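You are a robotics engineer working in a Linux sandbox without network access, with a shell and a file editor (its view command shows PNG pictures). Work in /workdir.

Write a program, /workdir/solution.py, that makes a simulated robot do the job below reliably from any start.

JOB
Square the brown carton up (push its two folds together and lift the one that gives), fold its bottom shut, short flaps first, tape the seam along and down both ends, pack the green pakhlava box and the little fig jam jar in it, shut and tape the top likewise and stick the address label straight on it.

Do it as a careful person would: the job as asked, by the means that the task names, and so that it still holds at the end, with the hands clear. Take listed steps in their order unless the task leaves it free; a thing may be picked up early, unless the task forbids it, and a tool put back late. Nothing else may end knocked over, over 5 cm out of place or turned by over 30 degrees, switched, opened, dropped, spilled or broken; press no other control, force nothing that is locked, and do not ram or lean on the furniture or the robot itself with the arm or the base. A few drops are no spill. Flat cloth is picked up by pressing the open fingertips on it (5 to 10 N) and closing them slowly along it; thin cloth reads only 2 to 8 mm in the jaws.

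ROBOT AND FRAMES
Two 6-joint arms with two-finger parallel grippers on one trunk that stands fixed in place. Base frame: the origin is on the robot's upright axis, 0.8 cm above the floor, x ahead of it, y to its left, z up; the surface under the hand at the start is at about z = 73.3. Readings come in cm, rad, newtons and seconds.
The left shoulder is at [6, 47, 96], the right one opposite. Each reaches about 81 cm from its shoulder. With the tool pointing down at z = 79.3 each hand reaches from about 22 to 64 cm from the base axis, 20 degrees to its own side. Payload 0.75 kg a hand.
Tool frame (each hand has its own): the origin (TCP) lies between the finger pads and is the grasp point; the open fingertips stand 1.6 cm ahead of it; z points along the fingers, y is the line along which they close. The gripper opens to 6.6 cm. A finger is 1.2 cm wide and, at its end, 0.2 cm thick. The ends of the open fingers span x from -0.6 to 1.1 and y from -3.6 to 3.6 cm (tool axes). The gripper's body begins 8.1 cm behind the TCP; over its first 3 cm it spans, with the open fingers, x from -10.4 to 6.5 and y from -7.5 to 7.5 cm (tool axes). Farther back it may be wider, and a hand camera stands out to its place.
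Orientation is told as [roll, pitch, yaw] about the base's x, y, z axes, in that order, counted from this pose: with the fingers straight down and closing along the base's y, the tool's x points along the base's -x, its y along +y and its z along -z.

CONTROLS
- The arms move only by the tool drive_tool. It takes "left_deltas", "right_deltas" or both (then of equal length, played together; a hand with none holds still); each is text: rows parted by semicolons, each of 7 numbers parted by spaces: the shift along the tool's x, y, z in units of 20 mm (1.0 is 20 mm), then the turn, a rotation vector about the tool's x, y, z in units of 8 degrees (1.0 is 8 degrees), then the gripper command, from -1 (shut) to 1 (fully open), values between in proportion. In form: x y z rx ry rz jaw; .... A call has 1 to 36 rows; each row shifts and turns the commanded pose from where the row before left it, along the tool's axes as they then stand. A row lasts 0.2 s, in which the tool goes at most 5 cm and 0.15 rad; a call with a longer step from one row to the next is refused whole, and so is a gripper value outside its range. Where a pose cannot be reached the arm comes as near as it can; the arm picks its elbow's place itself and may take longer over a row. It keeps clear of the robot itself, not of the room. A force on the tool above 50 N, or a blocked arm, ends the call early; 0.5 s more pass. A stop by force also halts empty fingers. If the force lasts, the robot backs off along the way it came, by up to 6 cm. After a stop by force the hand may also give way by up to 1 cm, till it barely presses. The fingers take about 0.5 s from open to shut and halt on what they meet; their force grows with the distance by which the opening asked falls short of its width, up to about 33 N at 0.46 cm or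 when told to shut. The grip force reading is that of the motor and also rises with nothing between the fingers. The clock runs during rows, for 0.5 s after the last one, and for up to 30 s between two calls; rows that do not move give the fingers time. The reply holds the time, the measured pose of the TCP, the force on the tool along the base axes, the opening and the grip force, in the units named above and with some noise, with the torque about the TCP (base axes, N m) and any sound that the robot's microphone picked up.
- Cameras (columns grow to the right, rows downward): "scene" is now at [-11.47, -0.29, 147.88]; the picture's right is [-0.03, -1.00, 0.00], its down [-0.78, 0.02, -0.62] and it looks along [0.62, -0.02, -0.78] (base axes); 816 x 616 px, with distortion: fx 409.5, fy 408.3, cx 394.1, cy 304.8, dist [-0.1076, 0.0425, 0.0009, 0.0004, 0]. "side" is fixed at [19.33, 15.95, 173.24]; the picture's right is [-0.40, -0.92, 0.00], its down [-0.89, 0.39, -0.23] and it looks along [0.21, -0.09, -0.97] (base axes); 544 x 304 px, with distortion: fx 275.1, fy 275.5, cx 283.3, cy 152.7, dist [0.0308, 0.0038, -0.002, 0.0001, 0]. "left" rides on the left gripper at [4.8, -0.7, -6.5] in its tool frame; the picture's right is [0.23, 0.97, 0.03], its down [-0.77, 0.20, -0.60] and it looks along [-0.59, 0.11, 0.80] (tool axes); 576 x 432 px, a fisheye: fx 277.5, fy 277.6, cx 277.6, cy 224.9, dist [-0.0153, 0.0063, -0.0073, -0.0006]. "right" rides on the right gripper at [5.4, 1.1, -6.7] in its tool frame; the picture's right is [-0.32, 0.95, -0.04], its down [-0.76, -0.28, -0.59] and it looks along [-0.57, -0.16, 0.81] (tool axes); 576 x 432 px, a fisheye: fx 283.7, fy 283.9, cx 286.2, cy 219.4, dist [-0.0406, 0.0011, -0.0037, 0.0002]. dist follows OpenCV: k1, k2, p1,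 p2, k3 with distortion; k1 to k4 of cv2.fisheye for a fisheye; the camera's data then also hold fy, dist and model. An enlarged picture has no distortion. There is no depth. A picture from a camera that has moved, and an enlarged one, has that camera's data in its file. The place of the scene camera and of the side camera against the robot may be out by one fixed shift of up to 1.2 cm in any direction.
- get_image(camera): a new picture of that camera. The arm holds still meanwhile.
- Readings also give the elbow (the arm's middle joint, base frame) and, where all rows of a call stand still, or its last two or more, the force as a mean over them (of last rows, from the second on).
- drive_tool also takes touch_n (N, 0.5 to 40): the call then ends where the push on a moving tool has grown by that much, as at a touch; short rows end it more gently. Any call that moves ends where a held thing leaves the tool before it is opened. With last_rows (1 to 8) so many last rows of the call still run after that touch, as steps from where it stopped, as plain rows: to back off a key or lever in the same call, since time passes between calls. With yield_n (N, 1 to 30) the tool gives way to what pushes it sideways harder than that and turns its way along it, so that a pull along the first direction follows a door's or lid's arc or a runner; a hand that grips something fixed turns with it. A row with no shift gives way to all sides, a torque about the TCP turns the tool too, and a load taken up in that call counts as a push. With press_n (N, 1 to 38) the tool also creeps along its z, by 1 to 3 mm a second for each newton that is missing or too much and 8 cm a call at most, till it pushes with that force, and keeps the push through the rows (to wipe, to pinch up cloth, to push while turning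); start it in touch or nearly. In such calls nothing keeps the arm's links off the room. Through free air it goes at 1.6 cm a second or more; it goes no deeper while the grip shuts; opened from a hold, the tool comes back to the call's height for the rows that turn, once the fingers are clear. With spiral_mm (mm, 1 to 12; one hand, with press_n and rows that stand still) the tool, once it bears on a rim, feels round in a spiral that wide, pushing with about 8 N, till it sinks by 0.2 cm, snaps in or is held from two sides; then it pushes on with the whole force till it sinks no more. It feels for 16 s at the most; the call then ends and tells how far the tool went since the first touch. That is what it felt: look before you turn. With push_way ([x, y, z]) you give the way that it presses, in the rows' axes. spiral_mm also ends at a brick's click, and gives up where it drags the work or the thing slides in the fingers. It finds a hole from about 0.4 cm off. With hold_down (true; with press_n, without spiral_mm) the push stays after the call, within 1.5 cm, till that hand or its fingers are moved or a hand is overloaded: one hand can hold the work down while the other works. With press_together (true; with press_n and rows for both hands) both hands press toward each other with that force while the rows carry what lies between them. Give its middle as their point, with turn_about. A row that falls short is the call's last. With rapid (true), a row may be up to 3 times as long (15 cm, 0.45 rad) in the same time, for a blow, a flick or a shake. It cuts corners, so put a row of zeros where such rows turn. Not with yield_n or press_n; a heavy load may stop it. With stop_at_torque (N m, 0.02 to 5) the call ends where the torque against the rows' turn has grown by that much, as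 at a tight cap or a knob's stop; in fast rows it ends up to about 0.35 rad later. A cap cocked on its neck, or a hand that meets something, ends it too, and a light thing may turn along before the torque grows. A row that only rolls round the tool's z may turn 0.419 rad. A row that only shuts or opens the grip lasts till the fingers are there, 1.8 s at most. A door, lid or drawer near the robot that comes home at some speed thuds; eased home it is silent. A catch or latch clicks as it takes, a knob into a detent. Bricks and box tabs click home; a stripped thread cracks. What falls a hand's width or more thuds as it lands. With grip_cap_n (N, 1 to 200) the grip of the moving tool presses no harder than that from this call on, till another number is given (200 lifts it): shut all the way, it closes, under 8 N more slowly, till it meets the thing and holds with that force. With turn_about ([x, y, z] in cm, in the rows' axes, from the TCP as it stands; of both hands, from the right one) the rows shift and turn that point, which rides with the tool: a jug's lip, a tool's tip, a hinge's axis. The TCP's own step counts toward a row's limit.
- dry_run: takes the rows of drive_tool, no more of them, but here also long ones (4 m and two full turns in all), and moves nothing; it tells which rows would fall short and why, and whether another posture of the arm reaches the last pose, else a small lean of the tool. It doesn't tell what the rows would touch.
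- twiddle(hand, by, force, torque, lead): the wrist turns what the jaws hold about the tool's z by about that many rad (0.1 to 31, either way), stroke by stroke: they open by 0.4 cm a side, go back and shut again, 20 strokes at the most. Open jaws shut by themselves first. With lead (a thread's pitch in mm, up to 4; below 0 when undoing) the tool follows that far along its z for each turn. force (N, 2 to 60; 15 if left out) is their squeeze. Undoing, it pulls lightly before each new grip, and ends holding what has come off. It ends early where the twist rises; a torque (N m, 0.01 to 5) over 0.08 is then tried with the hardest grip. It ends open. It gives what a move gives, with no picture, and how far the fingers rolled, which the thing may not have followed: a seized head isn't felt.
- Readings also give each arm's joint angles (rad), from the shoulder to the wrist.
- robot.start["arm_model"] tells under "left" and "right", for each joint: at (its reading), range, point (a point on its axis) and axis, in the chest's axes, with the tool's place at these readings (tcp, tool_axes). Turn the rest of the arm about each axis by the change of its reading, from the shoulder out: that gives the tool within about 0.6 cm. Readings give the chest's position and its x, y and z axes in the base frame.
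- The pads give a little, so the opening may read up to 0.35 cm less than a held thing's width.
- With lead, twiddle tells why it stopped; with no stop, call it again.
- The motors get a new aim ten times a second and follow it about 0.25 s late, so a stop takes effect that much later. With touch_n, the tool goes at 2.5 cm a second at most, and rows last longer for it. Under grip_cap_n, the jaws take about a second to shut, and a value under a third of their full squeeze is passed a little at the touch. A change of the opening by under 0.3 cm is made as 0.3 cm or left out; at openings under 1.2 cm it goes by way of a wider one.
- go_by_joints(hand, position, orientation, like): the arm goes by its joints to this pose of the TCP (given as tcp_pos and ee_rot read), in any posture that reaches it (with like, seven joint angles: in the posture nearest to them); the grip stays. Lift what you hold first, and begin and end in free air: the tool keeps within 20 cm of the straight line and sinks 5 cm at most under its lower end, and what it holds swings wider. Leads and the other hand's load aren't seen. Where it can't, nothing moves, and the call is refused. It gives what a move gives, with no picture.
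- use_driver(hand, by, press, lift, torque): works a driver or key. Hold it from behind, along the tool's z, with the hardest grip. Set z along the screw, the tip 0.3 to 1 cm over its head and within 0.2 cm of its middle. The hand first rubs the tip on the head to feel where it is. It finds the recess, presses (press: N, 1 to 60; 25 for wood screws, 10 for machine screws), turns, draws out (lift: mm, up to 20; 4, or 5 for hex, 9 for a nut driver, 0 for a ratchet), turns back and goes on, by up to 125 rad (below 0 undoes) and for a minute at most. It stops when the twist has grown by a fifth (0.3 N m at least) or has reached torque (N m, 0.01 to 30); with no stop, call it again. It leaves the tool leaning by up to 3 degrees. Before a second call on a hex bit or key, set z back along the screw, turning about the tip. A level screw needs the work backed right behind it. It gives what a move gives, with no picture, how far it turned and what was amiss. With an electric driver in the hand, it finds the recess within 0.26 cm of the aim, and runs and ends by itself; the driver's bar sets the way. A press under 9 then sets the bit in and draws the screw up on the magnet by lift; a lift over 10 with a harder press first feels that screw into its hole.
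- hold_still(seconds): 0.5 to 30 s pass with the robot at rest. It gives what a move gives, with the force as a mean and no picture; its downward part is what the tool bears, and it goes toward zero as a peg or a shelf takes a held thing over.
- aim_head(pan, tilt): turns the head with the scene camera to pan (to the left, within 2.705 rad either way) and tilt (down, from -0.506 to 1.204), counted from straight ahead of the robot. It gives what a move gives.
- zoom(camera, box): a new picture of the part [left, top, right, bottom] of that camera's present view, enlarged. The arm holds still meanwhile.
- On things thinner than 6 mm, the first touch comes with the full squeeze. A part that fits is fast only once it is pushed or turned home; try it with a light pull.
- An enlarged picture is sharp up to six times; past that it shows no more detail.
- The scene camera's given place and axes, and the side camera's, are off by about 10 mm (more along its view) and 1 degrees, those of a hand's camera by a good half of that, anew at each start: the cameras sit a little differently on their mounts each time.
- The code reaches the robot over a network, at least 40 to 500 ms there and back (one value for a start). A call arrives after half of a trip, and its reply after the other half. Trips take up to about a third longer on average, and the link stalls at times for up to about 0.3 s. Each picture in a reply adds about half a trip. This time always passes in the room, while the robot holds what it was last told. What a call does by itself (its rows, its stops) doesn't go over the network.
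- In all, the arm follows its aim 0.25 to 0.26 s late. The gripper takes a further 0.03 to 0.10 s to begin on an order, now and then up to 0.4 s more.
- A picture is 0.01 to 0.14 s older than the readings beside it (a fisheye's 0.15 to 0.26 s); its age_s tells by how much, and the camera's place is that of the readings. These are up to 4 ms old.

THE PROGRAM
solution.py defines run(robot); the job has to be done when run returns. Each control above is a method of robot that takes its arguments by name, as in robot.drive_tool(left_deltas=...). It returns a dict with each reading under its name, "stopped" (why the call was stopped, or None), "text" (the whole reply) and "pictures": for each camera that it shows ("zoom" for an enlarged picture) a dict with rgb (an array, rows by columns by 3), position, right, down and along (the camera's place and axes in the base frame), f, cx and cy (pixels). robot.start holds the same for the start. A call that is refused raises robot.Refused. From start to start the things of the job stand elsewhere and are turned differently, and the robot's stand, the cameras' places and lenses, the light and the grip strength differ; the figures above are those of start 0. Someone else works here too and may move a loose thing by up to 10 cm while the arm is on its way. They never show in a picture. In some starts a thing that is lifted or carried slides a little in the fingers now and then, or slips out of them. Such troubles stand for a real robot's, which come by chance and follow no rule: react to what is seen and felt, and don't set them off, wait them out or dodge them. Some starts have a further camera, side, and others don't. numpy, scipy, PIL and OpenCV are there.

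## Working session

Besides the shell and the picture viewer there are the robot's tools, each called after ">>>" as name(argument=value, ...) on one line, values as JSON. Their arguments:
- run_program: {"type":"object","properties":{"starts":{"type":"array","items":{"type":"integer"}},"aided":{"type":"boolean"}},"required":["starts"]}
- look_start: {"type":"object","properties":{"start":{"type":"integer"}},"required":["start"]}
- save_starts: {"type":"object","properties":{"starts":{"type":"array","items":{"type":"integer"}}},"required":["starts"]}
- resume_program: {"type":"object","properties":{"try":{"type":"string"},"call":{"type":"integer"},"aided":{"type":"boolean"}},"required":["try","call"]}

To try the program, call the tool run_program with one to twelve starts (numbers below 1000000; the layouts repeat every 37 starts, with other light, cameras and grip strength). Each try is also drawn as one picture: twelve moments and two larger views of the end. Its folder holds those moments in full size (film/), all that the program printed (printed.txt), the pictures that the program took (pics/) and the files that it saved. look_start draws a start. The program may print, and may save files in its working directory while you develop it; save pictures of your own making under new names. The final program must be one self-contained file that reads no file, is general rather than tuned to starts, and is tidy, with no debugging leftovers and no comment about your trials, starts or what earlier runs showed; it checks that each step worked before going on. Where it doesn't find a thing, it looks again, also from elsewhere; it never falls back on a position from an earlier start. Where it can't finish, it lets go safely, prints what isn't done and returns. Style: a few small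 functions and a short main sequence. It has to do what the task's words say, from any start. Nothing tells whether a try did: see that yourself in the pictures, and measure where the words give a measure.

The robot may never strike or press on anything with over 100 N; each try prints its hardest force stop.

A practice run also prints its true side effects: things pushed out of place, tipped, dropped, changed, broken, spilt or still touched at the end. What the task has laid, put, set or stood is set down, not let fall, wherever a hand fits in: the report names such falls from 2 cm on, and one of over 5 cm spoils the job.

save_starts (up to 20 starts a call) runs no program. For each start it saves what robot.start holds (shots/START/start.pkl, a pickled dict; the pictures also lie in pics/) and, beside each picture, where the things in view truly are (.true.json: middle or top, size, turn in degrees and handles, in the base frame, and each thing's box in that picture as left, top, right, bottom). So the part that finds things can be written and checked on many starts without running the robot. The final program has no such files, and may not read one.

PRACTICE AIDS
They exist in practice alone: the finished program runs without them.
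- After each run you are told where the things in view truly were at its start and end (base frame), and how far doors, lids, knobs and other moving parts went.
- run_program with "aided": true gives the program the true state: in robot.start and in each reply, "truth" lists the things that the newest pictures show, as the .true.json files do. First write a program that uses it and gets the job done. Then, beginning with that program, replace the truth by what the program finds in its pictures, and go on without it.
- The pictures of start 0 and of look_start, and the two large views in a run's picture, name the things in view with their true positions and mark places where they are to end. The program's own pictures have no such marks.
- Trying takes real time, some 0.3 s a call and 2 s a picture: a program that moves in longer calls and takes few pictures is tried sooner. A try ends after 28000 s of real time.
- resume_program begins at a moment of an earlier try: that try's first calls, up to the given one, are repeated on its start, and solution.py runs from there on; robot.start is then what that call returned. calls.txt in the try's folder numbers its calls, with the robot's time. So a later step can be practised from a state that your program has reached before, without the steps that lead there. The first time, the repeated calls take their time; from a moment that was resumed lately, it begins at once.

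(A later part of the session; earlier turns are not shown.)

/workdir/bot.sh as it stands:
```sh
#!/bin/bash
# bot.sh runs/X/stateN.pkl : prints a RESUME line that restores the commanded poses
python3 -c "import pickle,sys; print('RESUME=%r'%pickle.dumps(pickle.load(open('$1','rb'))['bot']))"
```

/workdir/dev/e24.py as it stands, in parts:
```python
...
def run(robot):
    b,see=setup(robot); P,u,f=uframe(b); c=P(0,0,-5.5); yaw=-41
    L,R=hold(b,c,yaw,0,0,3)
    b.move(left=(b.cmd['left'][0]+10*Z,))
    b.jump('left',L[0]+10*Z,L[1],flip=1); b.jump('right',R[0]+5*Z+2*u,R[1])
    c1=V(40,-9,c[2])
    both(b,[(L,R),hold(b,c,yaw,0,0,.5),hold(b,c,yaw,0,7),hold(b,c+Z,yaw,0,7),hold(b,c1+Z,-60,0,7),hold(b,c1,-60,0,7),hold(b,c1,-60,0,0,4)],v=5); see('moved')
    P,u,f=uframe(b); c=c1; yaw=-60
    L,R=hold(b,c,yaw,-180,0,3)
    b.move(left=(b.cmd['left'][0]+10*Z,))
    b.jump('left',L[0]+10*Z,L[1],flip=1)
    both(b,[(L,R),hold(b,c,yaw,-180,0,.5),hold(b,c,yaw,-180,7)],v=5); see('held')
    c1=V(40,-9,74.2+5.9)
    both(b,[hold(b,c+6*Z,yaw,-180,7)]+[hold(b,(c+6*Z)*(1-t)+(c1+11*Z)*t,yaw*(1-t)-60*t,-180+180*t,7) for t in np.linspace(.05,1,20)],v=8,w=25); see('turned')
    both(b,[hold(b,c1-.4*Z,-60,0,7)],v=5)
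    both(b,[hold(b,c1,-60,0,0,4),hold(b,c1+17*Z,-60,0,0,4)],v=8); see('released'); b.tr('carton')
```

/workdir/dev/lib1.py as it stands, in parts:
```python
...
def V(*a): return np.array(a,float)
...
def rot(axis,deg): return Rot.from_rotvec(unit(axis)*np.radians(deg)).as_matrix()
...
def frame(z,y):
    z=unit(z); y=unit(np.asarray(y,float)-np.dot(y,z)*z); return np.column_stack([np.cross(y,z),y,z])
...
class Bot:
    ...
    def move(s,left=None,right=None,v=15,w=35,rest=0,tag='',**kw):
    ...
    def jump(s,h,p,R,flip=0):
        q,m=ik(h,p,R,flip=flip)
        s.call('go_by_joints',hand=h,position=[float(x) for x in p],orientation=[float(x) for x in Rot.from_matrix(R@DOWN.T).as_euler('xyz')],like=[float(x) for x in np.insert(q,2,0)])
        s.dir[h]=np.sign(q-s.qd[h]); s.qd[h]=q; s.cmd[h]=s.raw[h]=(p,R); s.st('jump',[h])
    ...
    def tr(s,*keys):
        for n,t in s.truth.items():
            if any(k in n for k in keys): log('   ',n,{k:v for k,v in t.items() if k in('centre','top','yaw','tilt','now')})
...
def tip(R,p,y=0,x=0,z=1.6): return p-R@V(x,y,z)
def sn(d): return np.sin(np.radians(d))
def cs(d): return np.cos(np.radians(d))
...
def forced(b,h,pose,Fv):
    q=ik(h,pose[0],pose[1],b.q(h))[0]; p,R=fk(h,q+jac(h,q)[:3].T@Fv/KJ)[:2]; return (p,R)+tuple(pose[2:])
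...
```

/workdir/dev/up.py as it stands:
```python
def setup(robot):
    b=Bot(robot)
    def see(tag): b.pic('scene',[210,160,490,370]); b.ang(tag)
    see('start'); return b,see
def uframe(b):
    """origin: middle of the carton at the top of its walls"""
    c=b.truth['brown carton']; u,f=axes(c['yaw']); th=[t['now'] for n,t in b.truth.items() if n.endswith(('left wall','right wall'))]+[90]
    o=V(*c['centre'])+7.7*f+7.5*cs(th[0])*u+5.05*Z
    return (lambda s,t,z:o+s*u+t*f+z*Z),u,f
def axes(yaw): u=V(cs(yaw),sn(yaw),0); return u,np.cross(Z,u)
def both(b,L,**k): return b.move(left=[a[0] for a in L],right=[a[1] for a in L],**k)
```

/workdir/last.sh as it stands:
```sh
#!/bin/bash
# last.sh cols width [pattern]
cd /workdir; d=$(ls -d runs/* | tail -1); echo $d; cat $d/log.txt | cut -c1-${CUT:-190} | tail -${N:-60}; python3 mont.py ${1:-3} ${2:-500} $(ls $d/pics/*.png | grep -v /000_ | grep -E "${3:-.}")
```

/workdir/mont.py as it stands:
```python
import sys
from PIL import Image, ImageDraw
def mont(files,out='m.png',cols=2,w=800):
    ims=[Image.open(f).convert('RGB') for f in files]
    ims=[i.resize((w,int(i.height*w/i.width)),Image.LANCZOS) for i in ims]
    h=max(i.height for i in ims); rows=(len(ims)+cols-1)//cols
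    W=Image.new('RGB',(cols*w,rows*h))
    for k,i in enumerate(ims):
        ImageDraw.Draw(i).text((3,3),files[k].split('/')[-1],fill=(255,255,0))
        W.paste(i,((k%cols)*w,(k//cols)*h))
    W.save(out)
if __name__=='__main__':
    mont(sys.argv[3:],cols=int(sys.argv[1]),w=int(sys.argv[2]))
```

```bash
cd /workdir && sed -i 's/-180,/-165,/g; s/-180+180\*t/-165+180*t/; s/,-60,0,7)\],v=5)/,-60,15,7)],v=5)/; s/hold(b,c1,-60,0,0,4),hold(b,c1+17\*Z,-60,0,0,4)/hold(b,c1,-60,15,0,4),hold(b,c1+17*Z,-60,15,0,4)/' dev/e24.py && cat dev/lib1.py dev/up.py dev/e24.py > solution.py; ./bot.sh runs/039_start3/state17.pkl >> solution.py; python3 dev/fake.py 3 runs/039_start3/state17.pkl
```

```text
fake ok
```

>>> resume_program(try="039_start3", call=174, aided=true)

```text
start 3: the program ran to its end; ended at 314 s after 16 calls; force stops 1, the hardest at 50 N; side effects: none; picture: runs/043_start3/film.png
truly, at the start (base frame, cm): brown carton middle [39.1, -11.7, 74.3], turned -72.0 degrees; green pakhlava box middle [34.1, 31.5, 75.9], turned -30.0 degrees; brown carton inside top [34.8, -13.1, 82.0], turned -72.0 degrees; little fig jam jar middle [32.5, 20.8, 76.7], turned -97.0 degrees; address label middle [51.8, 21.5, 81.7], turned -56.0 degrees; brown carton left bottom flap middle [29.9, -10.9, 75.0], turned to 0.0 degrees (shut 90.0, open 0.0); brown carton left wall middle [38.0, -8.4, 75.0], turned to 2.0 degrees (shut 90.0, open 0.0); brown carton front bottom flap middle [30.6, -14.4, 74.3], turned to 0.0 degrees (shut 90.0, open 0.0); brown carton left top flap middle [46.1, -5.8, 75.0], turned to 0.0 degrees (shut 90.0, open 0.0); brown carton front top flap middle [47.5, -9.0, 74.3], turned to 0.0 degrees (shut 90.0, open 0.0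); brown carton back bottom flap middle [35.2, -28.7, 75.2], turned to 0.0 degrees (shut 90.0, open 0.0); brown carton back wall middle [43.6, -26.0, 75.2], turned to 178.0 degrees (shut 90.0, open 0.0); label feeder middle [54.0, 22.9, 77.9], turned -56.0 degrees; brown carton back top flap middle [52.1, -23.3, 75.2], turned to 0.0 degrees (shut 90.0, open 0.0)
truly, at the end (base frame, cm): brown carton middle [38.3, -18.4, 85.5], turned 24.0 degrees; green pakhlava box middle [34.1, 31.5, 75.9], turned -30.0 degrees; brown carton inside top [47.1, -19.4, 85.8], turned 24.0 degrees; little fig jam jar middle [32.5, 20.8, 76.7], turned -97.0 degrees; address label middle [51.8, 21.5, 81.7], turned -56.0 degrees; brown carton left bottom flap middle [46.8, -19.7, 92.9], turned to 90.0 degrees (shut 90.0, open 0.0); brown carton left wall middle [44.9, -15.5, 96.7], turned to 87.6 degrees (shut 90.0, open 0.0); brown carton front bottom flap middle [43.8, -21.5, 85.7], turned to 90.3 degrees (shut 90.0, open 0.0); brown carton back bottom flap middle [50.9, -18.4, 85.4], turned to 90.2 degrees (shut 90.0, open 0.0); brown carton left top flap middle [41.5, -7.7, 96.7], turned to 0.1 degrees (shut 90.0, open 0.0); brown carton back wall middle [52.4, -12.2, 85.5], turned to 92.4 degrees (shut 90.0, open 0.0); brown carton right bottom flap middle [47.6, -19.4, 78.2], turned to 90.0 degrees (shut 90.0, open 0.0); brown carton front top flap middle [34.7, -10.3, 85.5], turned to -1.0 degrees (shut 90.0, open 0.0); brown carton back top flap middle [48.8, -4.1, 85.5], turned to 0.6 degrees (shut 90.0, open 0.0); brown carton right wall middle [45.8, -15.1, 74.3], turned to 87.6 degrees (shut 90.0, open 0.0); brown carton right top flap middle [42.3, -7.3, 74.4], turned to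 1.3 degrees (shut 90.0, open 0.0)
truly, parts that move: brown carton left bottom flap turns from 90 (shut) to 0 (open) degrees: 0 at the start, 0 to 90 on the way, 90 at the end; brown carton left wall turns from 90 (shut) to 0 (open) degrees: 2 at the start, 2 to 87.6 on the way, 87.6 at the end; brown carton front bottom flap turns from 90 (shut) to 0 (open) degrees: 0 at the start, 0 to 90.3 on the way, 90.3 at the end; brown carton left top flap turns from 90 (shut) to 0 (open) degrees: 0 at the start, 0 to 0.1 on the way, 0.1 at the end; brown carton front top flap turns from 90 (shut) to 0 (open) degrees: 0 at the start, -1 to 1.5 on the way, -1 at the end; brown carton back bottom flap turns from 90 (shut) to 0 (open) degrees: 0 at the start, 0 to 90.2 on the way, 90.2 at the end; brown carton back wall turns from 90 (shut) to 0 (open) degrees: 178 at the start, 92.4 to 178 on the way, 92.4 at the end; brown carton back top flap turns from 90 (shut) to 0 (open) degrees: 0 at the start, 0 to 2 on the way, 0.6 at the end
```

```bash
cd /workdir && N=40 CUT=160 ./last.sh 3 450
```

```text
runs/043_start3
  1 TRUTH start 33.6,-12.6,86.8 -41.0 90 bb=90 bf=90 bl=89 br=89 tb=0 tf=1 wb=92 wl=87 wr=87
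2  l p 23.4,7.2,99.6 e 0.0,-0.2,-0.2 F 1,-1,-6 w 6.59
3 jump l p 26.8,3.6,96.7 e 0.0,0.1,-0.3 F 0,2,2 w 6.59
4 jump r p 51.6,-19.4,90.1 e -0.3,-0.2,-2.1 F 14,3,-4 w 6.59
5  l p 31.6,5.8,86.8 e 0.1,0.0,-0.2 F 3,-5,-7 w 6.0
5  r p 47.9,-23.9,87.1 e 0.0,0.1,-0.0 F -8,-0,2 w 0.0
  6 TRUTH moved 34.1,-11.9,86.8 -56.0 90 bb=90 bf=90 bl=89 br=89 tb=0 tf=1 wb=92 wl=87 wr=87
7  l p 31.6,5.9,96.8 e 0.2,0.1,-0.2 F 1,-1,-5 w 6.0
8 jump l p 31.7,5.3,96.3 e -0.1,0.4,-0.7 F -2,5,2 w 6.0
9  l p 33.2,2.2,87.0 e -0.3,0.4,-0.7 F -7,15,3 w 6.0
9  r p 45.5,-20.3,87.1 e 1.4,-1.8,-0.2 F 11,-5,-6 w 0.0
  10 TRUTH held 34.4,-12.4,86.8 -56.0 90 bb=90 bf=90 bl=89 br=89 tb=0 tf=1 wb=92 wl=87 wr=87
11  l p 33.8,2.3,92.1 e 0.1,0.2,-0.4 F 0,2,-7 w 6.0
11  r p 44.5,-18.3,93.2 e 0.4,0.3,0.9 F 1,-2,12 w 0.0
12  l p 33.5,1.9,92.3 e -0.0,0.0,-0.1 F 1,-1,3 w 6.0
12  r p 44.5,-18.2,93.2 e 0.3,0.4,1.1 F -3,-1,14 w 0.0
  13 TRUTH turned 35.0,-12.5,86.8 -54.0 90 bb=90 bf=90 bl=89 br=89 tb=2 tf=0 wb=92 wl=87 wr=87
14  l p 33.3,2.0,86.5 e -0.2,0.3,5.4 F 2,-5,-8 w 6.0
14  r p 45.9,-17.4,93.1 e 1.7,1.2,12.5 F 1,2,2 w 0.0
   TEXT ['stopped in row 7 (right hand): the force on the tool passed its limit at 50 N (the readings are from after the stop); the commanded pose is now the me
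15  l p 31.3,5.6,99.1 e -0.1,-0.1,1.4 F 0,-1,-6 w 6.0
15  r p 47.9,-24.0,98.4 e -0.0,-0.0,0.5 F 1,1,-5 w 0.0
  16 TRUTH released 38.3,-18.4,85.5 24.0 88 bb=90 bf=90 bl=90 br=90 tb=0 tf=-1 tl=0 tr=1 wb=92 wl=87 wr=87
    brown carton {'centre': [38.3, -18.4, 85.5], 'yaw': 24.0, 'tilt': 88}
    brown carton inside {'top': [47.1, -19.4, 85.8], 'yaw': 24.0}
    brown carton left bottom flap {'centre': [46.8, -19.7, 92.9], 'now': 90.0}
    brown carton left wall {'centre': [44.9, -15.5, 96.7], 'now': 87.6}
    brown carton front bottom flap {'centre': [43.8, -21.5, 85.7], 'now': 90.3}
    brown carton back bottom flap {'centre': [50.9, -18.4, 85.4], 'now': 90.2}
    brown carton left top flap {'centre': [41.5, -7.7, 96.7], 'now': 0.1}
    brown carton back wall {'centre': [52.4, -12.2, 85.5], 'now': 92.4}
    brown carton right bottom flap {'centre': [47.6, -19.4, 78.2], 'now': 90.0}
    brown carton front top flap {'centre': [34.7, -10.3, 85.5], 'now': -1.0}
    brown carton back top flap {'centre': [48.8, -4.1, 85.5], 'now': 0.6}
    brown carton right wall {'centre': [45.8, -15.1, 74.3], 'now': 87.6}
    brown carton right top flap {'centre': [42.3, -7.3, 74.4], 'now': 1.3}
```

View /workdir/m.png

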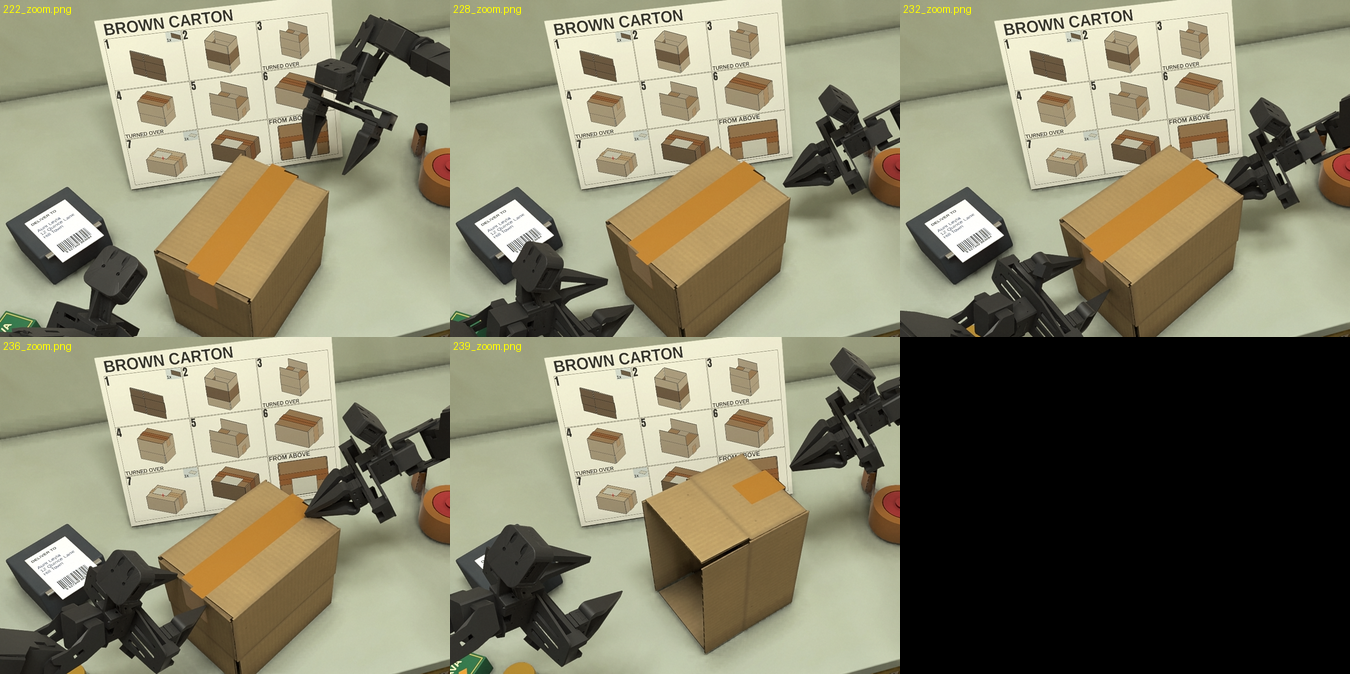

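```bash
cd /workdir && ls runs/043_start3/film; tail -18 runs/043_start3/calls.txt | cut -c1-150; cat dev/e11.py dev/e5.py
```

```text
00_273s.png
01_273s.png
02_289s.png
03_289s.png
04_289s.png
05_289s.png
06_305s.png
07_305s.png
08_305s.png
09_305s.png
10_314s.png
11_314s.png
173 272.8 s get_image
174 276.0 s drive_tool
175 276.0 s zoom
176 277.4 s drive_tool
177 280.2 s go_by_joints
178 281.4 s go_by_joints
179 288.8 s drive_tool
180 288.9 s zoom
181 290.3 s drive_tool
182 292.9 s go_by_joints
183 296.9 s drive_tool
184 297.0 s zoom
185 304.9 s drive_tool
186 307.0 s drive_tool
187 307.1 s zoom
188 309.1 s drive_tool
189 313.6 s drive_tool
190 313.7 s zoom
def run(robot):
    b=Bot(robot)
    def see(tag): b.pic('scene',[200,130,500,355]); b.ang(tag)
    see('start'); P,u,f=cframe(b); yaw=b.truth['brown carton']['yaw']; zt=74.1; c=P(0,0,0); c[2]=zt+7.9
    log(b.call('dry_run',left_deltas='0 0 -1 0 0 0 0')['text'])
    H=lambda *a,**k:hold3(b,*a,el=20,eps=15,**k)
    L,R=H(c+4*Z,yaw,15,0,4)
    b.jump('left',*L[:2],flip=1); log(b.last['text'][:300]); b.move(right=(b.cmd['right'][0]+12*u,)); b.jump('right',*R[:2],flip=1); log(b.last['clock']); see('near')
    both(b,[H(c,yaw,15,0,2),H(c,yaw,15,9)],v=4); see('held')
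    c1=V(40,-7,zt+12.75); y1=-80
    both(b,[H(c+9*Z,yaw,15,9)]+[H((c+9*Z)*(1-t)+(c1+4*Z)*t,yaw*(1-t)+y1*t,15-90*t,9) for t in np.linspace(.1,1,10)],v=8); see('turned')
    both(b,[H(c1-1.*Z,y1,-75,9)],v=4); see('down')
    both(b,[H(c1,y1,-75,0,4)],v=6); see('released')
def axes(yaw): u=V(cs(yaw),sn(yaw),0); return u,np.cross(Z,u)
def hold3(b,c,yaw,psi,n,gap=0,el=40,eps=25):
    u,f=axes(yaw); A=rot(u,psi)
    RR=frame(-u*cs(eps)-A@Z*sn(eps),-A@f); RL=frame(u*cs(el)-Z*sn(el),f)
    return forced(b,'left',(tip(RL,c-(11.4+gap)*u,x=-.5),RL,0),u*n),forced(b,'right',(tip(RR,c+(11.4+gap)*u,x=-.5),RR,6.6),-u*n)
def both(b,L,**k): return b.move(left=[a[0] for a in L],right=[a[1] for a in L],**k)
def upright(robot):
    b,see=square(robot)
    P,u,f=cframe(b); yaw=b.truth['brown carton']['yaw']; zt=74.1; c=P(0,0,0); c[2]=zt+7.9
    b.move(right=[b.rp(22,15,10),b.rp(22.8,9,15),hold3(b,c,yaw,15,0)[1]],v=8); see('slid down')
    b.move(left=[b.lp(-1.5,1.5,44),hold3(b,c+.7*Z,yaw,15,0,1)[0]],v=8)
    both(b,[hold3(b,c,yaw,15,6)],v=3); see('held')
    c1=V(37,-9,zt+12.75)
    both(b,[hold3(b,c+9*Z,yaw,15,6)]+[hold3(b,(c+9*Z)*(1-t)+(c1+4*Z)*t,yaw*(1-t)-65*t,15-90*t,6) for t in np.linspace(.1,1,10)],v=8); see('turned')
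    both(b,[hold3(b,c1-.5*Z,-65,-75,6)],v=4); see('down')
    return b,see,c1
```

```bash
cd /workdir && ls runs/043_start3/*.pkl && cat > dev/e25.py <<'EOF'
def hold(b,c,yaw,psi,n,gap=0,az=30,el=30):
    u,f=axes(yaw); y=rot(u,psi)@f; d=u*cs(24)-Z*sn(24); RL=frame(d-y*(d@y),y)
    a=-u*cs(az)+f*sn(az); RR=frame(a*cs(el)-Z*sn(el),np.cross(Z,a))
    return forced(b,'left',(tip(RL,c-(11.6+gap)*u),RL,6),u*n),forced(b,'right',(tip(RR,c+(11.7+gap)*u),RR,0),-u*n)
def run(robot):
    b,see=setup(robot)
    for n,az,el,z in((7,30,30,-5.5),(12,30,30,-5.5),(7,30,30,-8),(9,15,15,-5.5)):
        P,u,f=uframe(b); c=P(0,0,z); yaw=b.truth['brown carton']['yaw']; H=lambda c,n,g=0:hold(b,c,yaw,-165,n,g,az,el)
        both(b,[H(c,0,1),H(c,n),H(c+2*Z,n)],v=4); see('lift %s'%((n,az,el,z),))
        both(b,[H(c,n),H(c,0,1)],v=4); see('down')
EOF
cat dev/lib1.py dev/up.py dev/e25.py > solution.py; ./bot.sh runs/043_start3/state10.pkl >> solution.py; python3 dev/fake.py 3 runs/043_start3/state10.pkl
```

```text
runs/043_start3/rec.pkl
runs/043_start3/state1.pkl
runs/043_start3/state10.pkl
runs/043_start3/state13.pkl
runs/043_start3/state16.pkl
runs/043_start3/state6.pkl
fake ok
```

>>> resume_program(try="043_start3", call=184, aided=true)

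```text
start 3: the program ran to its end; ended at 317 s after 17 calls; force stops 0; side effects: none; picture: runs/044_start3/film.png
truly, at the start (base frame, cm): brown carton middle [39.1, -11.7, 74.3], turned -72.0 degrees; green pakhlava box middle [34.1, 31.5, 75.9], turned -30.0 degrees; brown carton inside top [34.8, -13.1, 82.0], turned -72.0 degrees; little fig jam jar middle [32.5, 20.8, 76.7], turned -97.0 degrees; address label middle [51.8, 21.5, 81.7], turned -56.0 degrees; brown carton left bottom flap middle [29.9, -10.9, 75.0], turned to 0.0 degrees (shut 90.0, open 0.0); brown carton left wall middle [38.0, -8.4, 75.0], turned to 2.0 degrees (shut 90.0, open 0.0); brown carton front bottom flap middle [30.6, -14.4, 74.3], turned to 0.0 degrees (shut 90.0, open 0.0); brown carton left top flap middle [46.1, -5.8, 75.0], turned to 0.0 degrees (shut 90.0, open 0.0); brown carton front top flap middle [47.5, -9.0, 74.3], turned to 0.0 degrees (shut 90.0, open 0.0); brown carton back bottom flap middle [35.2, -28.7, 75.2], turned to 0.0 degrees (shut 90.0, open 0.0); brown carton back wall middle [43.6, -26.0, 75.2], turned to 178.0 degrees (shut 90.0, open 0.0); label feeder middle [54.0, 22.9, 77.9], turned -56.0 degrees; brown carton back top flap middle [52.1, -23.3, 75.2], turned to 0.0 degrees (shut 90.0, open 0.0)
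truly, at the end (base frame, cm): brown carton middle [34.8, -13.7, 86.8], turned -41.0 degrees; green pakhlava box middle [34.1, 31.5, 75.9], turned -30.0 degrees; brown carton inside top [39.8, -7.9, 91.3], turned -41.0 degrees; little fig jam jar middle [32.5, 20.8, 76.7], turned -97.0 degrees; address label middle [51.8, 21.5, 81.7], turned -56.0 degrees; brown carton left wall middle [31.7, -0.8, 86.8], turned to 87.6 degrees (shut 90.0, open 0.0); brown carton right wall middle [48.5, -15.5, 86.8], turned to 87.6 degrees (shut 90.0, open 0.0); brown carton right top flap middle [48.5, -15.5, 78.3], turned to 0.0 degrees (shut 90.0, open 0.0); brown carton left top flap middle [31.7, -0.8, 78.3], turned to -0.0 degrees (shut 90.0, open 0.0); brown carton left bottom flap middle [34.4, -3.4, 91.5], turned to 89.9 degrees (shut 90.0, open 0.0); brown carton right bottom flap middle [45.7, -12.9, 91.5], turned to 89.9 degrees (shut 90.0, open 0.0); brown carton back wall middle [45.4, -2.6, 86.8], turned to 92.4 degrees (shut 90.0, open 0.0); brown carton front bottom flap middle [37.3, -10.9, 91.9], turned to 90.2 degrees (shut 90.0, open 0.0); brown carton back bottom flap middle [42.9, -5.5, 91.9], turned to 90.2 degrees (shut 90.0, open 0.0); brown carton front top flap middle [34.8, -13.7, 77.9], turned to 1.2 degrees (shut 90.0, open 0.0); brown carton back top flap middle [45.3, -2.6, 77.9], turned to 1.3 degrees (shut 90.0, open 0.0)
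truly, parts that move: brown carton left bottom flap turns from 90 (shut) to 0 (open) degrees: 0 at the start, 0 to 89.9 on the way, 89.9 at the end; brown carton left wall turns from 90 (shut) to 0 (open) degrees: 2 at the start, 2 to 87.6 on the way, 87.6 at the end; brown carton front bottom flap turns from 90 (shut) to 0 (open) degrees: 0 at the start, 0 to 90.3 on the way, 90.2 at the end; brown carton left top flap turns from 90 (shut) to 0 (open) degrees: 0 at the start, 0 to 0 on the way, -0 at the end; brown carton front top flap turns from 90 (shut) to 0 (open) degrees: 0 at the start, 0 to 1.5 on the way, 1.2 at the end; brown carton back bottom flap turns from 90 (shut) to 0 (open) degrees: 0 at the start, 0 to 90.2 on the way, 90.2 at the end; brown carton back wall turns from 90 (shut) to 0 (open) degrees: 178 at the start, 92.4 to 178 on the way, 92.4 at the end; brown carton back top flap turns from 90 (shut) to 0 (open) degrees: 0 at the start, 0 to 1.5 on the way, 1.3 at the end
```

```bash
cd /workdir; N=40 CUT=160 ./last.sh 4 380 | grep -v '^ *$'
```

```text
runs/044_start3
  1 TRUTH start 34.4,-12.4,86.8 -56.0 90 bb=90 bf=90 bl=89 br=89 tb=0 tf=1 wb=92 wl=87 wr=87
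2  l p 33.5,2.4,88.9 e -0.3,0.3,-0.7 F -3,6,-8 w 6.0
2  r p 47.3,-19.3,89.0 e 1.5,-1.9,-0.2 F 4,-5,-5 w 0.0
  3 TRUTH lift (7, 30, 30, -5.5) 34.9,-12.7,86.8 -52.0 90 bb=90 bf=90 bl=89 br=89 tb=0 tf=1 wb=92 wl=87 wr=87
4  l p 33.0,3.2,86.9 e 0.1,-0.0,-0.0 F 3,-7,-7 w 6.0
4  r p 48.2,-20.4,87.0 e 0.1,-0.1,-0.1 F -8,-1,3 w 0.0
  5 TRUTH down 34.8,-12.7,86.8 -51.0 90 bb=90 bf=90 bl=89 br=89 tb=0 tf=1 wb=92 wl=87 wr=87
6  l p 32.6,2.0,88.8 e -1.0,0.2,-1.2 F -8,9,-8 w 6.0
6  r p 48.1,-18.4,89.1 e 3.0,-3.5,-0.2 F 8,-9,-6 w 0.0
  7 TRUTH lift (12, 30, 30, -5.5) 35.4,-12.7,89.0 -47.0 97 bb=90 bf=90 bl=89 br=89 tb=0 tf=0 wb=92 wl=87 wr=87
8  l p 32.1,2.8,86.9 e 0.1,0.1,-0.0 F 3,-6,-8 w 6.0
8  r p 49.4,-19.3,87.0 e 0.2,0.1,-0.2 F -9,-1,2 w 0.0
  9 TRUTH down 34.2,-13.6,86.8 -46.0 90 bb=90 bf=90 bl=89 br=89 tb=1 tf=1 wb=92 wl=87 wr=87
10  l p 30.8,0.8,86.3 e -0.8,-0.1,-0.8 F -3,-3,-8 w 6.0
10  r p 48.1,-18.1,86.5 e 1.7,-2.0,-0.2 F 14,-3,-6 w 0.0
  11 TRUTH lift (7, 30, 30, -8) 34.8,-13.8,87.0 -42.0 90 bb=90 bf=90 bl=89 br=89 tb=1 tf=1 wb=92 wl=87 wr=87
12  l p 30.2,1.6,84.5 e 0.1,0.1,0.0 F 2,-7,-8 w 6.0
12  r p 49.2,-19.0,84.6 e 0.0,-0.0,-0.1 F -8,-2,4 w 0.0
  13 TRUTH down 34.8,-13.7,86.8 -41.0 90 bb=90 bf=90 bl=89 br=89 tb=1 tf=1 wb=92 wl=87 wr=87
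14  l p 29.9,1.4,85.7 e -1.6,0.7,-3.9 F 1,1,-6 w 6.0
14  r p 50.2,-18.0,86.3 e 2.8,-3.6,-2.5 F -12,-2,2 w 0.0
   TEXT ["left hand out of reach, approached as far as the arm can: row 3 (row 3: the arm would meet the robot's body; short by 0.6 cm and 0.017 rad)"]
  15 TRUTH lift (9, 15, 15, -5.5) 34.8,-13.7,86.8 -41.0 90 bb=90 bf=90 bl=89 br=89 tb=1 tf=1 wb=92 wl=87 wr=87
16  l p 29.9,1.4,85.7 e 0.5,0.4,-1.3 F 0,-0,-8 w 6.0
16  r p 50.1,-18.0,84.2 e -0.4,-0.3,-2.6 F -12,-2,4 w 0.0
   TEXT ["left hand out of reach, approached as far as the arm can: row 1 (row 1: the arm would meet the robot's body; short by 1.7 cm and 0.017 rad)"]
  17 TRUTH down 34.8,-13.7,86.8 -41.0 90 bb=90 bf=90 bl=89 br=89 tb=1 tf=1 wb=92 wl=87 wr=87
```

View /workdir/m.png

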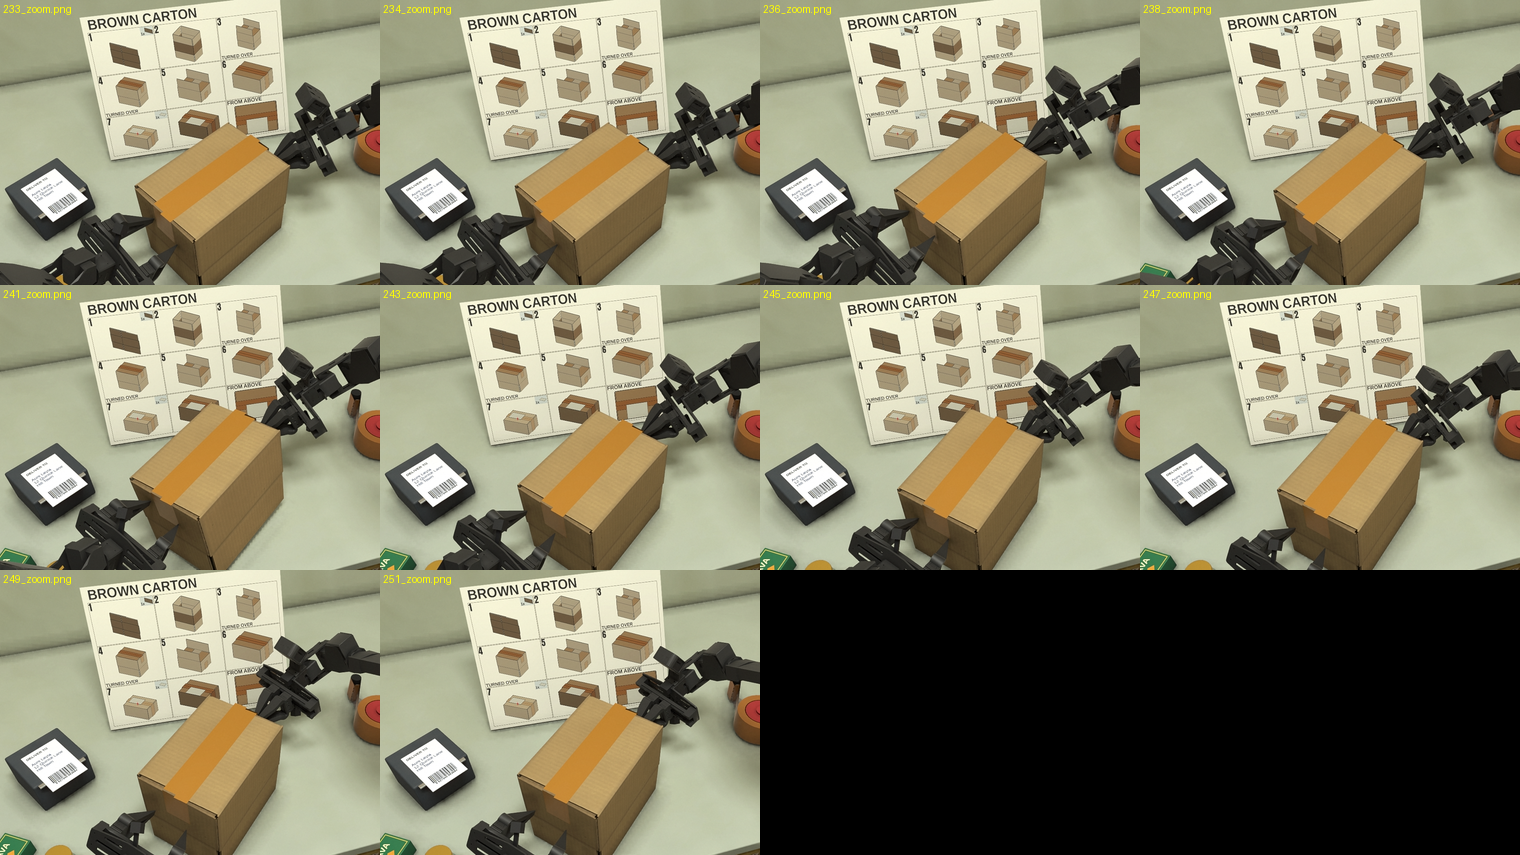

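```bash
cd /workdir
cat > dev/e24.py <<'EOF'
def hold(b,c,yaw,psi,n,gap=0):
    u,f=axes(yaw); y=rot(u,psi)@f; d=u*cs(24)-Z*sn(24); RL=frame(d-y*(d@y),y)
    a=-u*cs(30)+f*sn(30); RR=frame(a*cs(30)-Z*sn(30),np.cross(Z,a))
    return forced(b,'left',(tip(RL,c-(11.6+gap)*u),RL,6.6),u*n),forced(b,'right',(tip(RR,c+(11.7+gap)*u),RR,0),-u*n)
def run(robot):
    b,see=setup(robot); P,u,f=uframe(b); c=P(0,0,-7); yaw=-58; N=15
    L,R=hold(b,c,yaw,-165,0,3)
    b.move(left=(b.cmd['left'][0]+10*Z,))
    b.jump('left',L[0]+10*Z,L[1],flip=1)
    both(b,[(L,R),hold(b,c,yaw,-165,0,.5),hold(b,c,yaw,-165,N),hold(b,c+5*Z,yaw,-165,N)],v=5); see('held')
    c1=V(41,-9,74.2+7.4); H=lambda t:hold(b,(c+5*Z)*(1-t)+(c1+8*Z)*t,yaw*(1-t)-64*t,-165+180*t,N)
    both(b,[H(t) for t in np.linspace(.05,.5,10)],v=8,w=25); see('half')
    both(b,[H(t) for t in np.linspace(.55,1,10)],v=8,w=25); see('turned')
    both(b,[hold(b,c1-.2*Z,-64,15,N)],v=5); see('down')
    both(b,[hold(b,c1,-64,15,0,4),hold(b,c1+17*Z,-64,15,0,4)],v=8); see('released'); b.tr('carton')
EOF
cat dev/lib1.py dev/up.py dev/e24.py > solution.py; ./bot.sh runs/043_start3/state6.pkl >> solution.py; python3 dev/fake.py 3 runs/043_start3/state6.pkl
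```

```text
fake ok
```

>>> resume_program(try="043_start3", call=180, aided=true)

```text
start 3: the program ran to its end; ended at 315 s after 13 calls; force stops 0; side effects: none; picture: runs/045_start3/film.png
truly, at the start (base frame, cm): brown carton middle [39.1, -11.7, 74.3], turned -72.0 degrees; green pakhlava box middle [34.1, 31.5, 75.9], turned -30.0 degrees; brown carton inside top [34.8, -13.1, 82.0], turned -72.0 degrees; little fig jam jar middle [32.5, 20.8, 76.7], turned -97.0 degrees; address label middle [51.8, 21.5, 81.7], turned -56.0 degrees; brown carton left bottom flap middle [29.9, -10.9, 75.0], turned to 0.0 degrees (shut 90.0, open 0.0); brown carton left wall middle [38.0, -8.4, 75.0], turned to 2.0 degrees (shut 90.0, open 0.0); brown carton front bottom flap middle [30.6, -14.4, 74.3], turned to 0.0 degrees (shut 90.0, open 0.0); brown carton left top flap middle [46.1, -5.8, 75.0], turned to 0.0 degrees (shut 90.0, open 0.0); brown carton front top flap middle [47.5, -9.0, 74.3], turned to 0.0 degrees (shut 90.0, open 0.0); brown carton back bottom flap middle [35.2, -28.7, 75.2], turned to 0.0 degrees (shut 90.0, open 0.0); brown carton back wall middle [43.6, -26.0, 75.2], turned to 178.0 degrees (shut 90.0, open 0.0); label feeder middle [54.0, 22.9, 77.9], turned -56.0 degrees; brown carton back top flap middle [52.1, -23.3, 75.2], turned to 0.0 degrees (shut 90.0, open 0.0)
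truly, at the end (base frame, cm): brown carton middle [31.7, -12.7, 86.8], turned -60.0 degrees; green pakhlava box middle [34.1, 31.5, 75.9], turned -30.0 degrees; brown carton inside top [38.4, -8.8, 91.3], turned -60.0 degrees; little fig jam jar middle [32.5, 20.8, 76.7], turned -97.0 degrees; address label middle [51.8, 21.5, 81.7], turned -56.0 degrees; brown carton left bottom flap middle [34.7, -2.8, 91.5], turned to 89.9 degrees (shut 90.0, open 0.0); brown carton right bottom flap middle [42.4, -15.4, 91.5], turned to 89.9 degrees (shut 90.0, open 0.0); brown carton left wall middle [32.9, 0.5, 86.8], turned to 87.6 degrees (shut 90.0, open 0.0); brown carton right wall middle [44.2, -18.7, 86.8], turned to 87.6 degrees (shut 90.0, open 0.0); brown carton back bottom flap middle [42.0, -7.4, 91.9], turned to 90.2 degrees (shut 90.0, open 0.0); brown carton front bottom flap middle [35.0, -10.8, 91.9], turned to 90.2 degrees (shut 90.0, open 0.0); brown carton back wall middle [45.3, -5.5, 86.8], turned to 92.4 degrees (shut 90.0, open 0.0); brown carton left top flap middle [32.9, 0.5, 78.3], turned to 1.1 degrees (shut 90.0, open 0.0); brown carton right top flap middle [44.2, -18.8, 78.3], turned to 0.0 degrees (shut 90.0, open 0.0); brown carton back top flap middle [45.2, -5.5, 77.9], turned to 1.5 degrees (shut 90.0, open 0.0); brown carton front top flap middle [31.8, -12.7, 77.9], turned to 0.6 degrees (shut 90.0, open 0.0)
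truly, parts that move: brown carton left bottom flap turns from 90 (shut) to 0 (open) degrees: 0 at the start, 0 to 89.9 on the way, 89.9 at the end; brown carton left wall turns from 90 (shut) to 0 (open) degrees: 2 at the start, 2 to 87.6 on the way, 87.6 at the end; brown carton front bottom flap turns from 90 (shut) to 0 (open) degrees: 0 at the start, 0 to 90.3 on the way, 90.2 at the end; brown carton left top flap turns from 90 (shut) to 0 (open) degrees: 0 at the start, 0 to 1.1 on the way, 1.1 at the end; brown carton front top flap turns from 90 (shut) to 0 (open) degrees: 0 at the start, 0 to 1.5 on the way, 0.6 at the end; brown carton back bottom flap turns from 90 (shut) to 0 (open) degrees: 0 at the start, 0 to 90.2 on the way, 90.2 at the end; brown carton back wall turns from 90 (shut) to 0 (open) degrees: 178 at the start, 92.4 to 178 on the way, 92.4 at the end; brown carton back top flap turns from 90 (shut) to 0 (open) degrees: 0 at the start, 0 to 3.9 on the way, 1.5 at the end
```

```bash
cd /workdir && N=40 CUT=160 ./last.sh 3 450 | grep -v '^    brown'
```

```text
runs/045_start3
  1 TRUTH start 34.1,-11.9,86.8 -56.0 90 bb=90 bf=90 bl=89 br=89 tb=0 tf=1 wb=92 wl=87 wr=87
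2  l p 31.6,5.8,96.8 e 0.2,0.1,-0.3 F 0,0,-7 w 6.0
3 jump l p 32.0,5.8,95.2 e 0.0,0.1,-0.3 F 1,0,2 w 6.0
4  l p 33.6,3.1,90.3 e -0.5,0.6,-1.5 F -7,9,-9 w 6.59
4  r p 46.5,-19.1,90.8 e 3.6,-4.2,-0.1 F 8,-11,-5 w 0.0
  5 TRUTH held 38.6,-8.8,96.9 -56.0 156 bb=90 bf=90 bl=89 br=89 tb=0 tf=1 wb=92 wl=87 wr=87
6  l p 34.9,3.2,89.9 e 0.3,0.7,-0.7 F -9,16,-6 w 6.59
6  r p 45.8,-19.8,90.5 e 3.2,-3.9,-0.3 F 16,-13,-4 w 0.0
  7 TRUTH half 36.6,-10.1,94.1 -63.0 133 bb=90 bf=90 bl=89 br=89 tb=3 tf=1 wb=92 wl=87 wr=87
8  l p 35.1,2.4,90.7 e 0.2,0.9,-1.0 F -6,13,4 w 6.59
8  r p 45.5,-20.8,90.5 e 3.2,-4.0,-0.3 F 17,-13,-4 w 0.0
  9 TRUTH turned 34.5,-12.3,91.0 -60.0 108 bb=90 bf=90 bl=89 br=89 tb=1 tf=1 wb=92 wl=87 wr=87
10  l p 35.0,2.2,83.1 e -0.0,0.9,-0.5 F -15,27,13 w 6.57
10  r p 45.7,-20.8,82.8 e 3.3,-4.0,0.2 F 1,-17,5 w 0.0
  11 TRUTH down 32.1,-13.6,86.8 -60.0 90 bb=90 bf=90 bl=89 br=89 tb=1 tf=0 tl=1 wb=92 wl=87 wr=87
12  l p 33.4,6.4,99.0 e 0.0,0.1,-0.2 F 1,-0,-5 w 6.59
12  r p 47.8,-24.7,99.3 e 0.0,-0.2,-0.1 F 2,0,-4 w 0.0
  13 TRUTH released 31.7,-12.7,86.8 -60.0 90 bb=90 bf=90 bl=89 br=89 tb=1 tf=0 tl=1 wb=92 wl=87 wr=87
```

View /workdir/m.png

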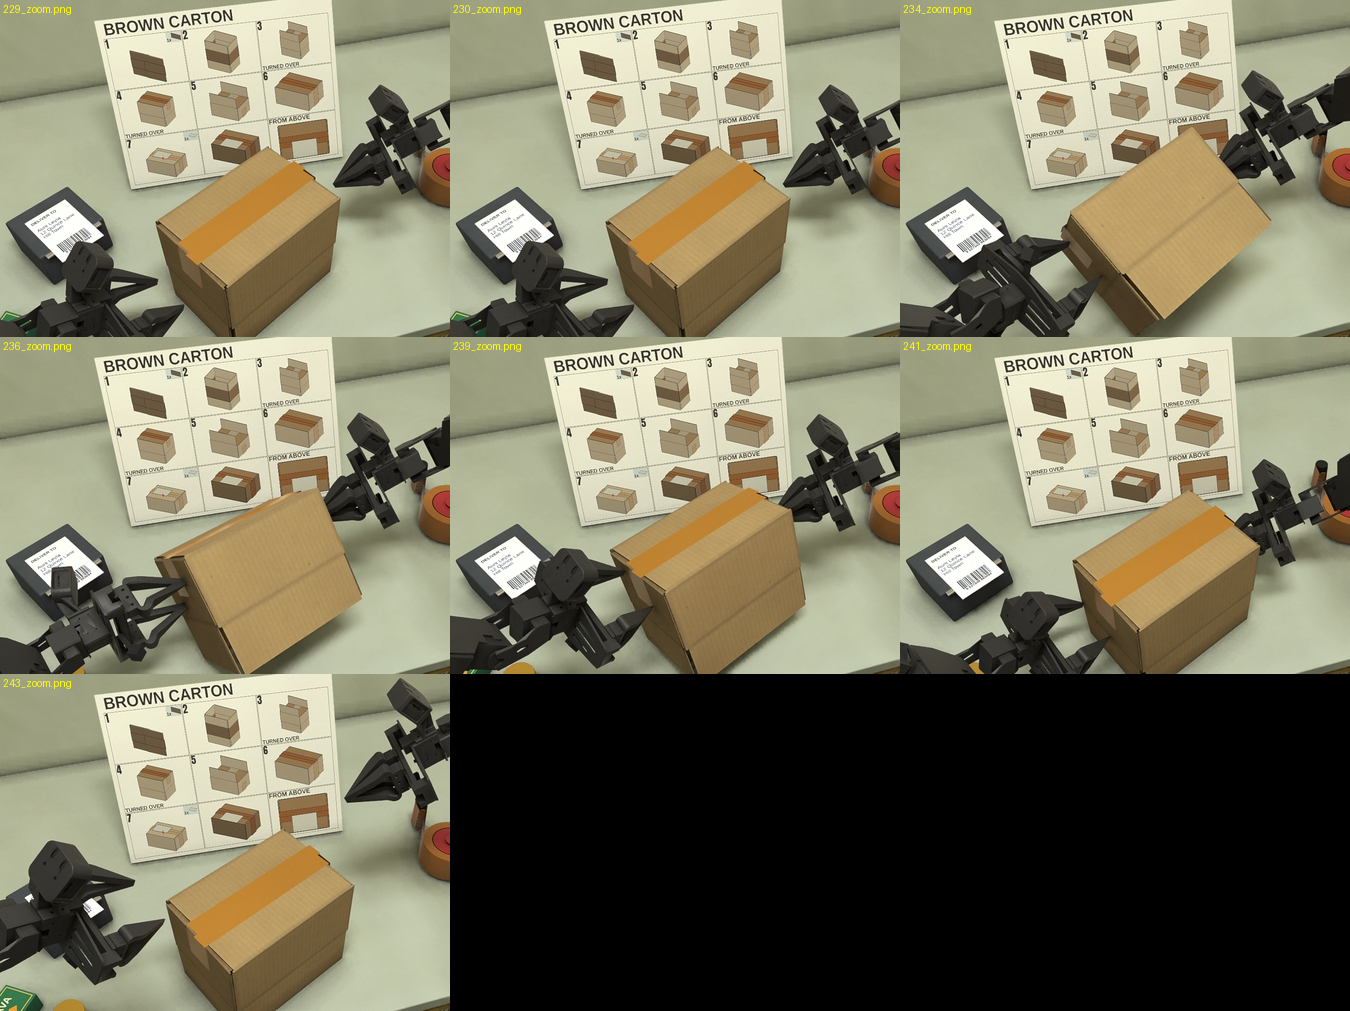

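```bash
cd /workdir
cat > dev/e26.py <<'EOF'
def hold(b,c,yaw,n,gap=0,az=20,el=32):
    u,f=axes(yaw); out=[]
    for h,k in(('left',1),('right',-1)):
        a=k*u*cs(az)+f*sn(az); R=frame(a*cs(el)-Z*sn(el),np.cross(Z,a))
        out.append(forced(b,h,(tip(R,c-k*(11.5+gap)*u,x=-.5),R,0),k*u*n))
    return out
def tumble(b,see,c,yaw,zt,d,c1,N=13):
    hp=c[2]-zt; top=V(*c1,zt+np.hypot(d,hp)+1.2)
    both(b,[hold(b,c,yaw,0,2.5)],v=10)
    both(b,[hold(b,c,yaw,0,.3),hold(b,c,yaw,N),hold(b,(c+top)/2,yaw,N)],v=5); see('half')
    both(b,[hold(b,top,yaw,N)],v=5); see('top')
    both(b,[hold(b,V(*c1,zt+d),yaw,N)],v=4); see('down')
    both(b,[hold(b,V(*c1,zt+d),yaw,0,2.5)],v=6); see('released')
def run(robot):
    b,see=setup(robot); P,u,f=uframe(b); yaw=-60; zt=74.2
    tumble(b,see,P(0,-5,-7.4),yaw,zt,12.9,(39,-10))
    b.tr('wall')
    tumble(b,see,V(39,-10,zt+4.5)-.9*f,yaw,zt,8.85,(38,-10.5))
    both(b,[hold(b,V(38,-10.5,zt+24),yaw,0,6)],v=10); see('clear'); b.tr('wall')
EOF
cat dev/lib1.py dev/up.py dev/e26.py > solution.py; ./bot.sh runs/045_start3/state13.pkl >> solution.py; python3 dev/fake.py 3 runs/045_start3/state13.pkl; tail -2 runs/045_start3/calls.txt
```

```text
fake ok
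192 314.6 s drive_tool
193 314.7 s zoom
```

>>> resume_program(try="045_start3", call=193, aided=true)

```text
start 3: the program ran to its end; ended at 338 s after 21 calls; force stops 0; side effects: none; picture: runs/046_start3/film.png
truly, at the start (base frame, cm): brown carton middle [39.1, -11.7, 74.3], turned -72.0 degrees; green pakhlava box middle [34.1, 31.5, 75.9], turned -30.0 degrees; brown carton inside top [34.8, -13.1, 82.0], turned -72.0 degrees; little fig jam jar middle [32.5, 20.8, 76.7], turned -97.0 degrees; address label middle [51.8, 21.5, 81.7], turned -56.0 degrees; brown carton left bottom flap middle [29.9, -10.9, 75.0], turned to 0.0 degrees (shut 90.0, open 0.0); brown carton left wall middle [38.0, -8.4, 75.0], turned to 2.0 degrees (shut 90.0, open 0.0); brown carton front bottom flap middle [30.6, -14.4, 74.3], turned to 0.0 degrees (shut 90.0, open 0.0); brown carton left top flap middle [46.1, -5.8, 75.0], turned to 0.0 degrees (shut 90.0, open 0.0); brown carton front top flap middle [47.5, -9.0, 74.3], turned to 0.0 degrees (shut 90.0, open 0.0); brown carton back bottom flap middle [35.2, -28.7, 75.2], turned to 0.0 degrees (shut 90.0, open 0.0); brown carton back wall middle [43.6, -26.0, 75.2], turned to 178.0 degrees (shut 90.0, open 0.0); label feeder middle [54.0, 22.9, 77.9], turned -56.0 degrees; brown carton back top flap middle [52.1, -23.3, 75.2], turned to 0.0 degrees (shut 90.0, open 0.0)
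truly, at the end (base frame, cm): brown carton middle [34.5, -13.2, 86.8], turned -49.0 degrees; green pakhlava box middle [34.1, 31.5, 75.9], turned -30.0 degrees; brown carton inside top [40.2, -8.1, 91.3], turned -49.0 degrees; little fig jam jar middle [32.5, 20.8, 76.7], turned -97.0 degrees; address label middle [51.8, 21.5, 81.7], turned -56.0 degrees; brown carton left bottom flap middle [35.5, -2.9, 91.5], turned to 89.9 degrees (shut 90.0, open 0.0); brown carton left wall middle [33.1, 0.1, 86.8], turned to 87.6 degrees (shut 90.0, open 0.0); brown carton right bottom flap middle [45.4, -13.8, 91.5], turned to 89.9 degrees (shut 90.0, open 0.0); brown carton right wall middle [47.8, -16.7, 86.8], turned to 87.6 degrees (shut 90.0, open 0.0); brown carton front bottom flap middle [37.3, -10.6, 91.9], turned to 90.2 degrees (shut 90.0, open 0.0); brown carton back bottom flap middle [43.5, -6.0, 91.9], turned to 90.2 degrees (shut 90.0, open 0.0); brown carton left top flap middle [33.1, 0.0, 78.3], turned to 1.4 degrees (shut 90.0, open 0.0); brown carton right top flap middle [47.8, -16.7, 78.3], turned to 1.3 degrees (shut 90.0, open 0.0); brown carton back wall middle [46.4, -3.5, 86.8], turned to 92.4 degrees (shut 90.0, open 0.0); brown carton front top flap middle [34.5, -13.1, 77.9], turned to 0.6 degrees (shut 90.0, open 0.0); brown carton back top flap middle [46.3, -3.5, 77.9], turned to 1.4 degrees (shut 90.0, open 0.0)
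truly, parts that move: brown carton left bottom flap turns from 90 (shut) to 0 (open) degrees: 0 at the start, 0 to 89.9 on the way, 89.9 at the end; brown carton left wall turns from 90 (shut) to 0 (open) degrees: 2 at the start, 2 to 87.6 on the way, 87.6 at the end; brown carton front bottom flap turns from 90 (shut) to 0 (open) degrees: 0 at the start, 0 to 90.2 on the way, 90.2 at the end; brown carton left top flap turns from 90 (shut) to 0 (open) degrees: 0 at the start, 0 to 10.4 on the way, 1.4 at the end; brown carton front top flap turns from 90 (shut) to 0 (open) degrees: 0 at the start, 0 to 1.4 on the way, 0.6 at the end; brown carton back bottom flap turns from 90 (shut) to 0 (open) degrees: 0 at the start, 0 to 90.2 on the way, 90.2 at the end; brown carton back wall turns from 90 (shut) to 0 (open) degrees: 178 at the start, 92.4 to 178 on the way, 92.4 at the end; brown carton back top flap turns from 90 (shut) to 0 (open) degrees: 0 at the start, 0 to 3.9 on the way, 1.4 at the end
```

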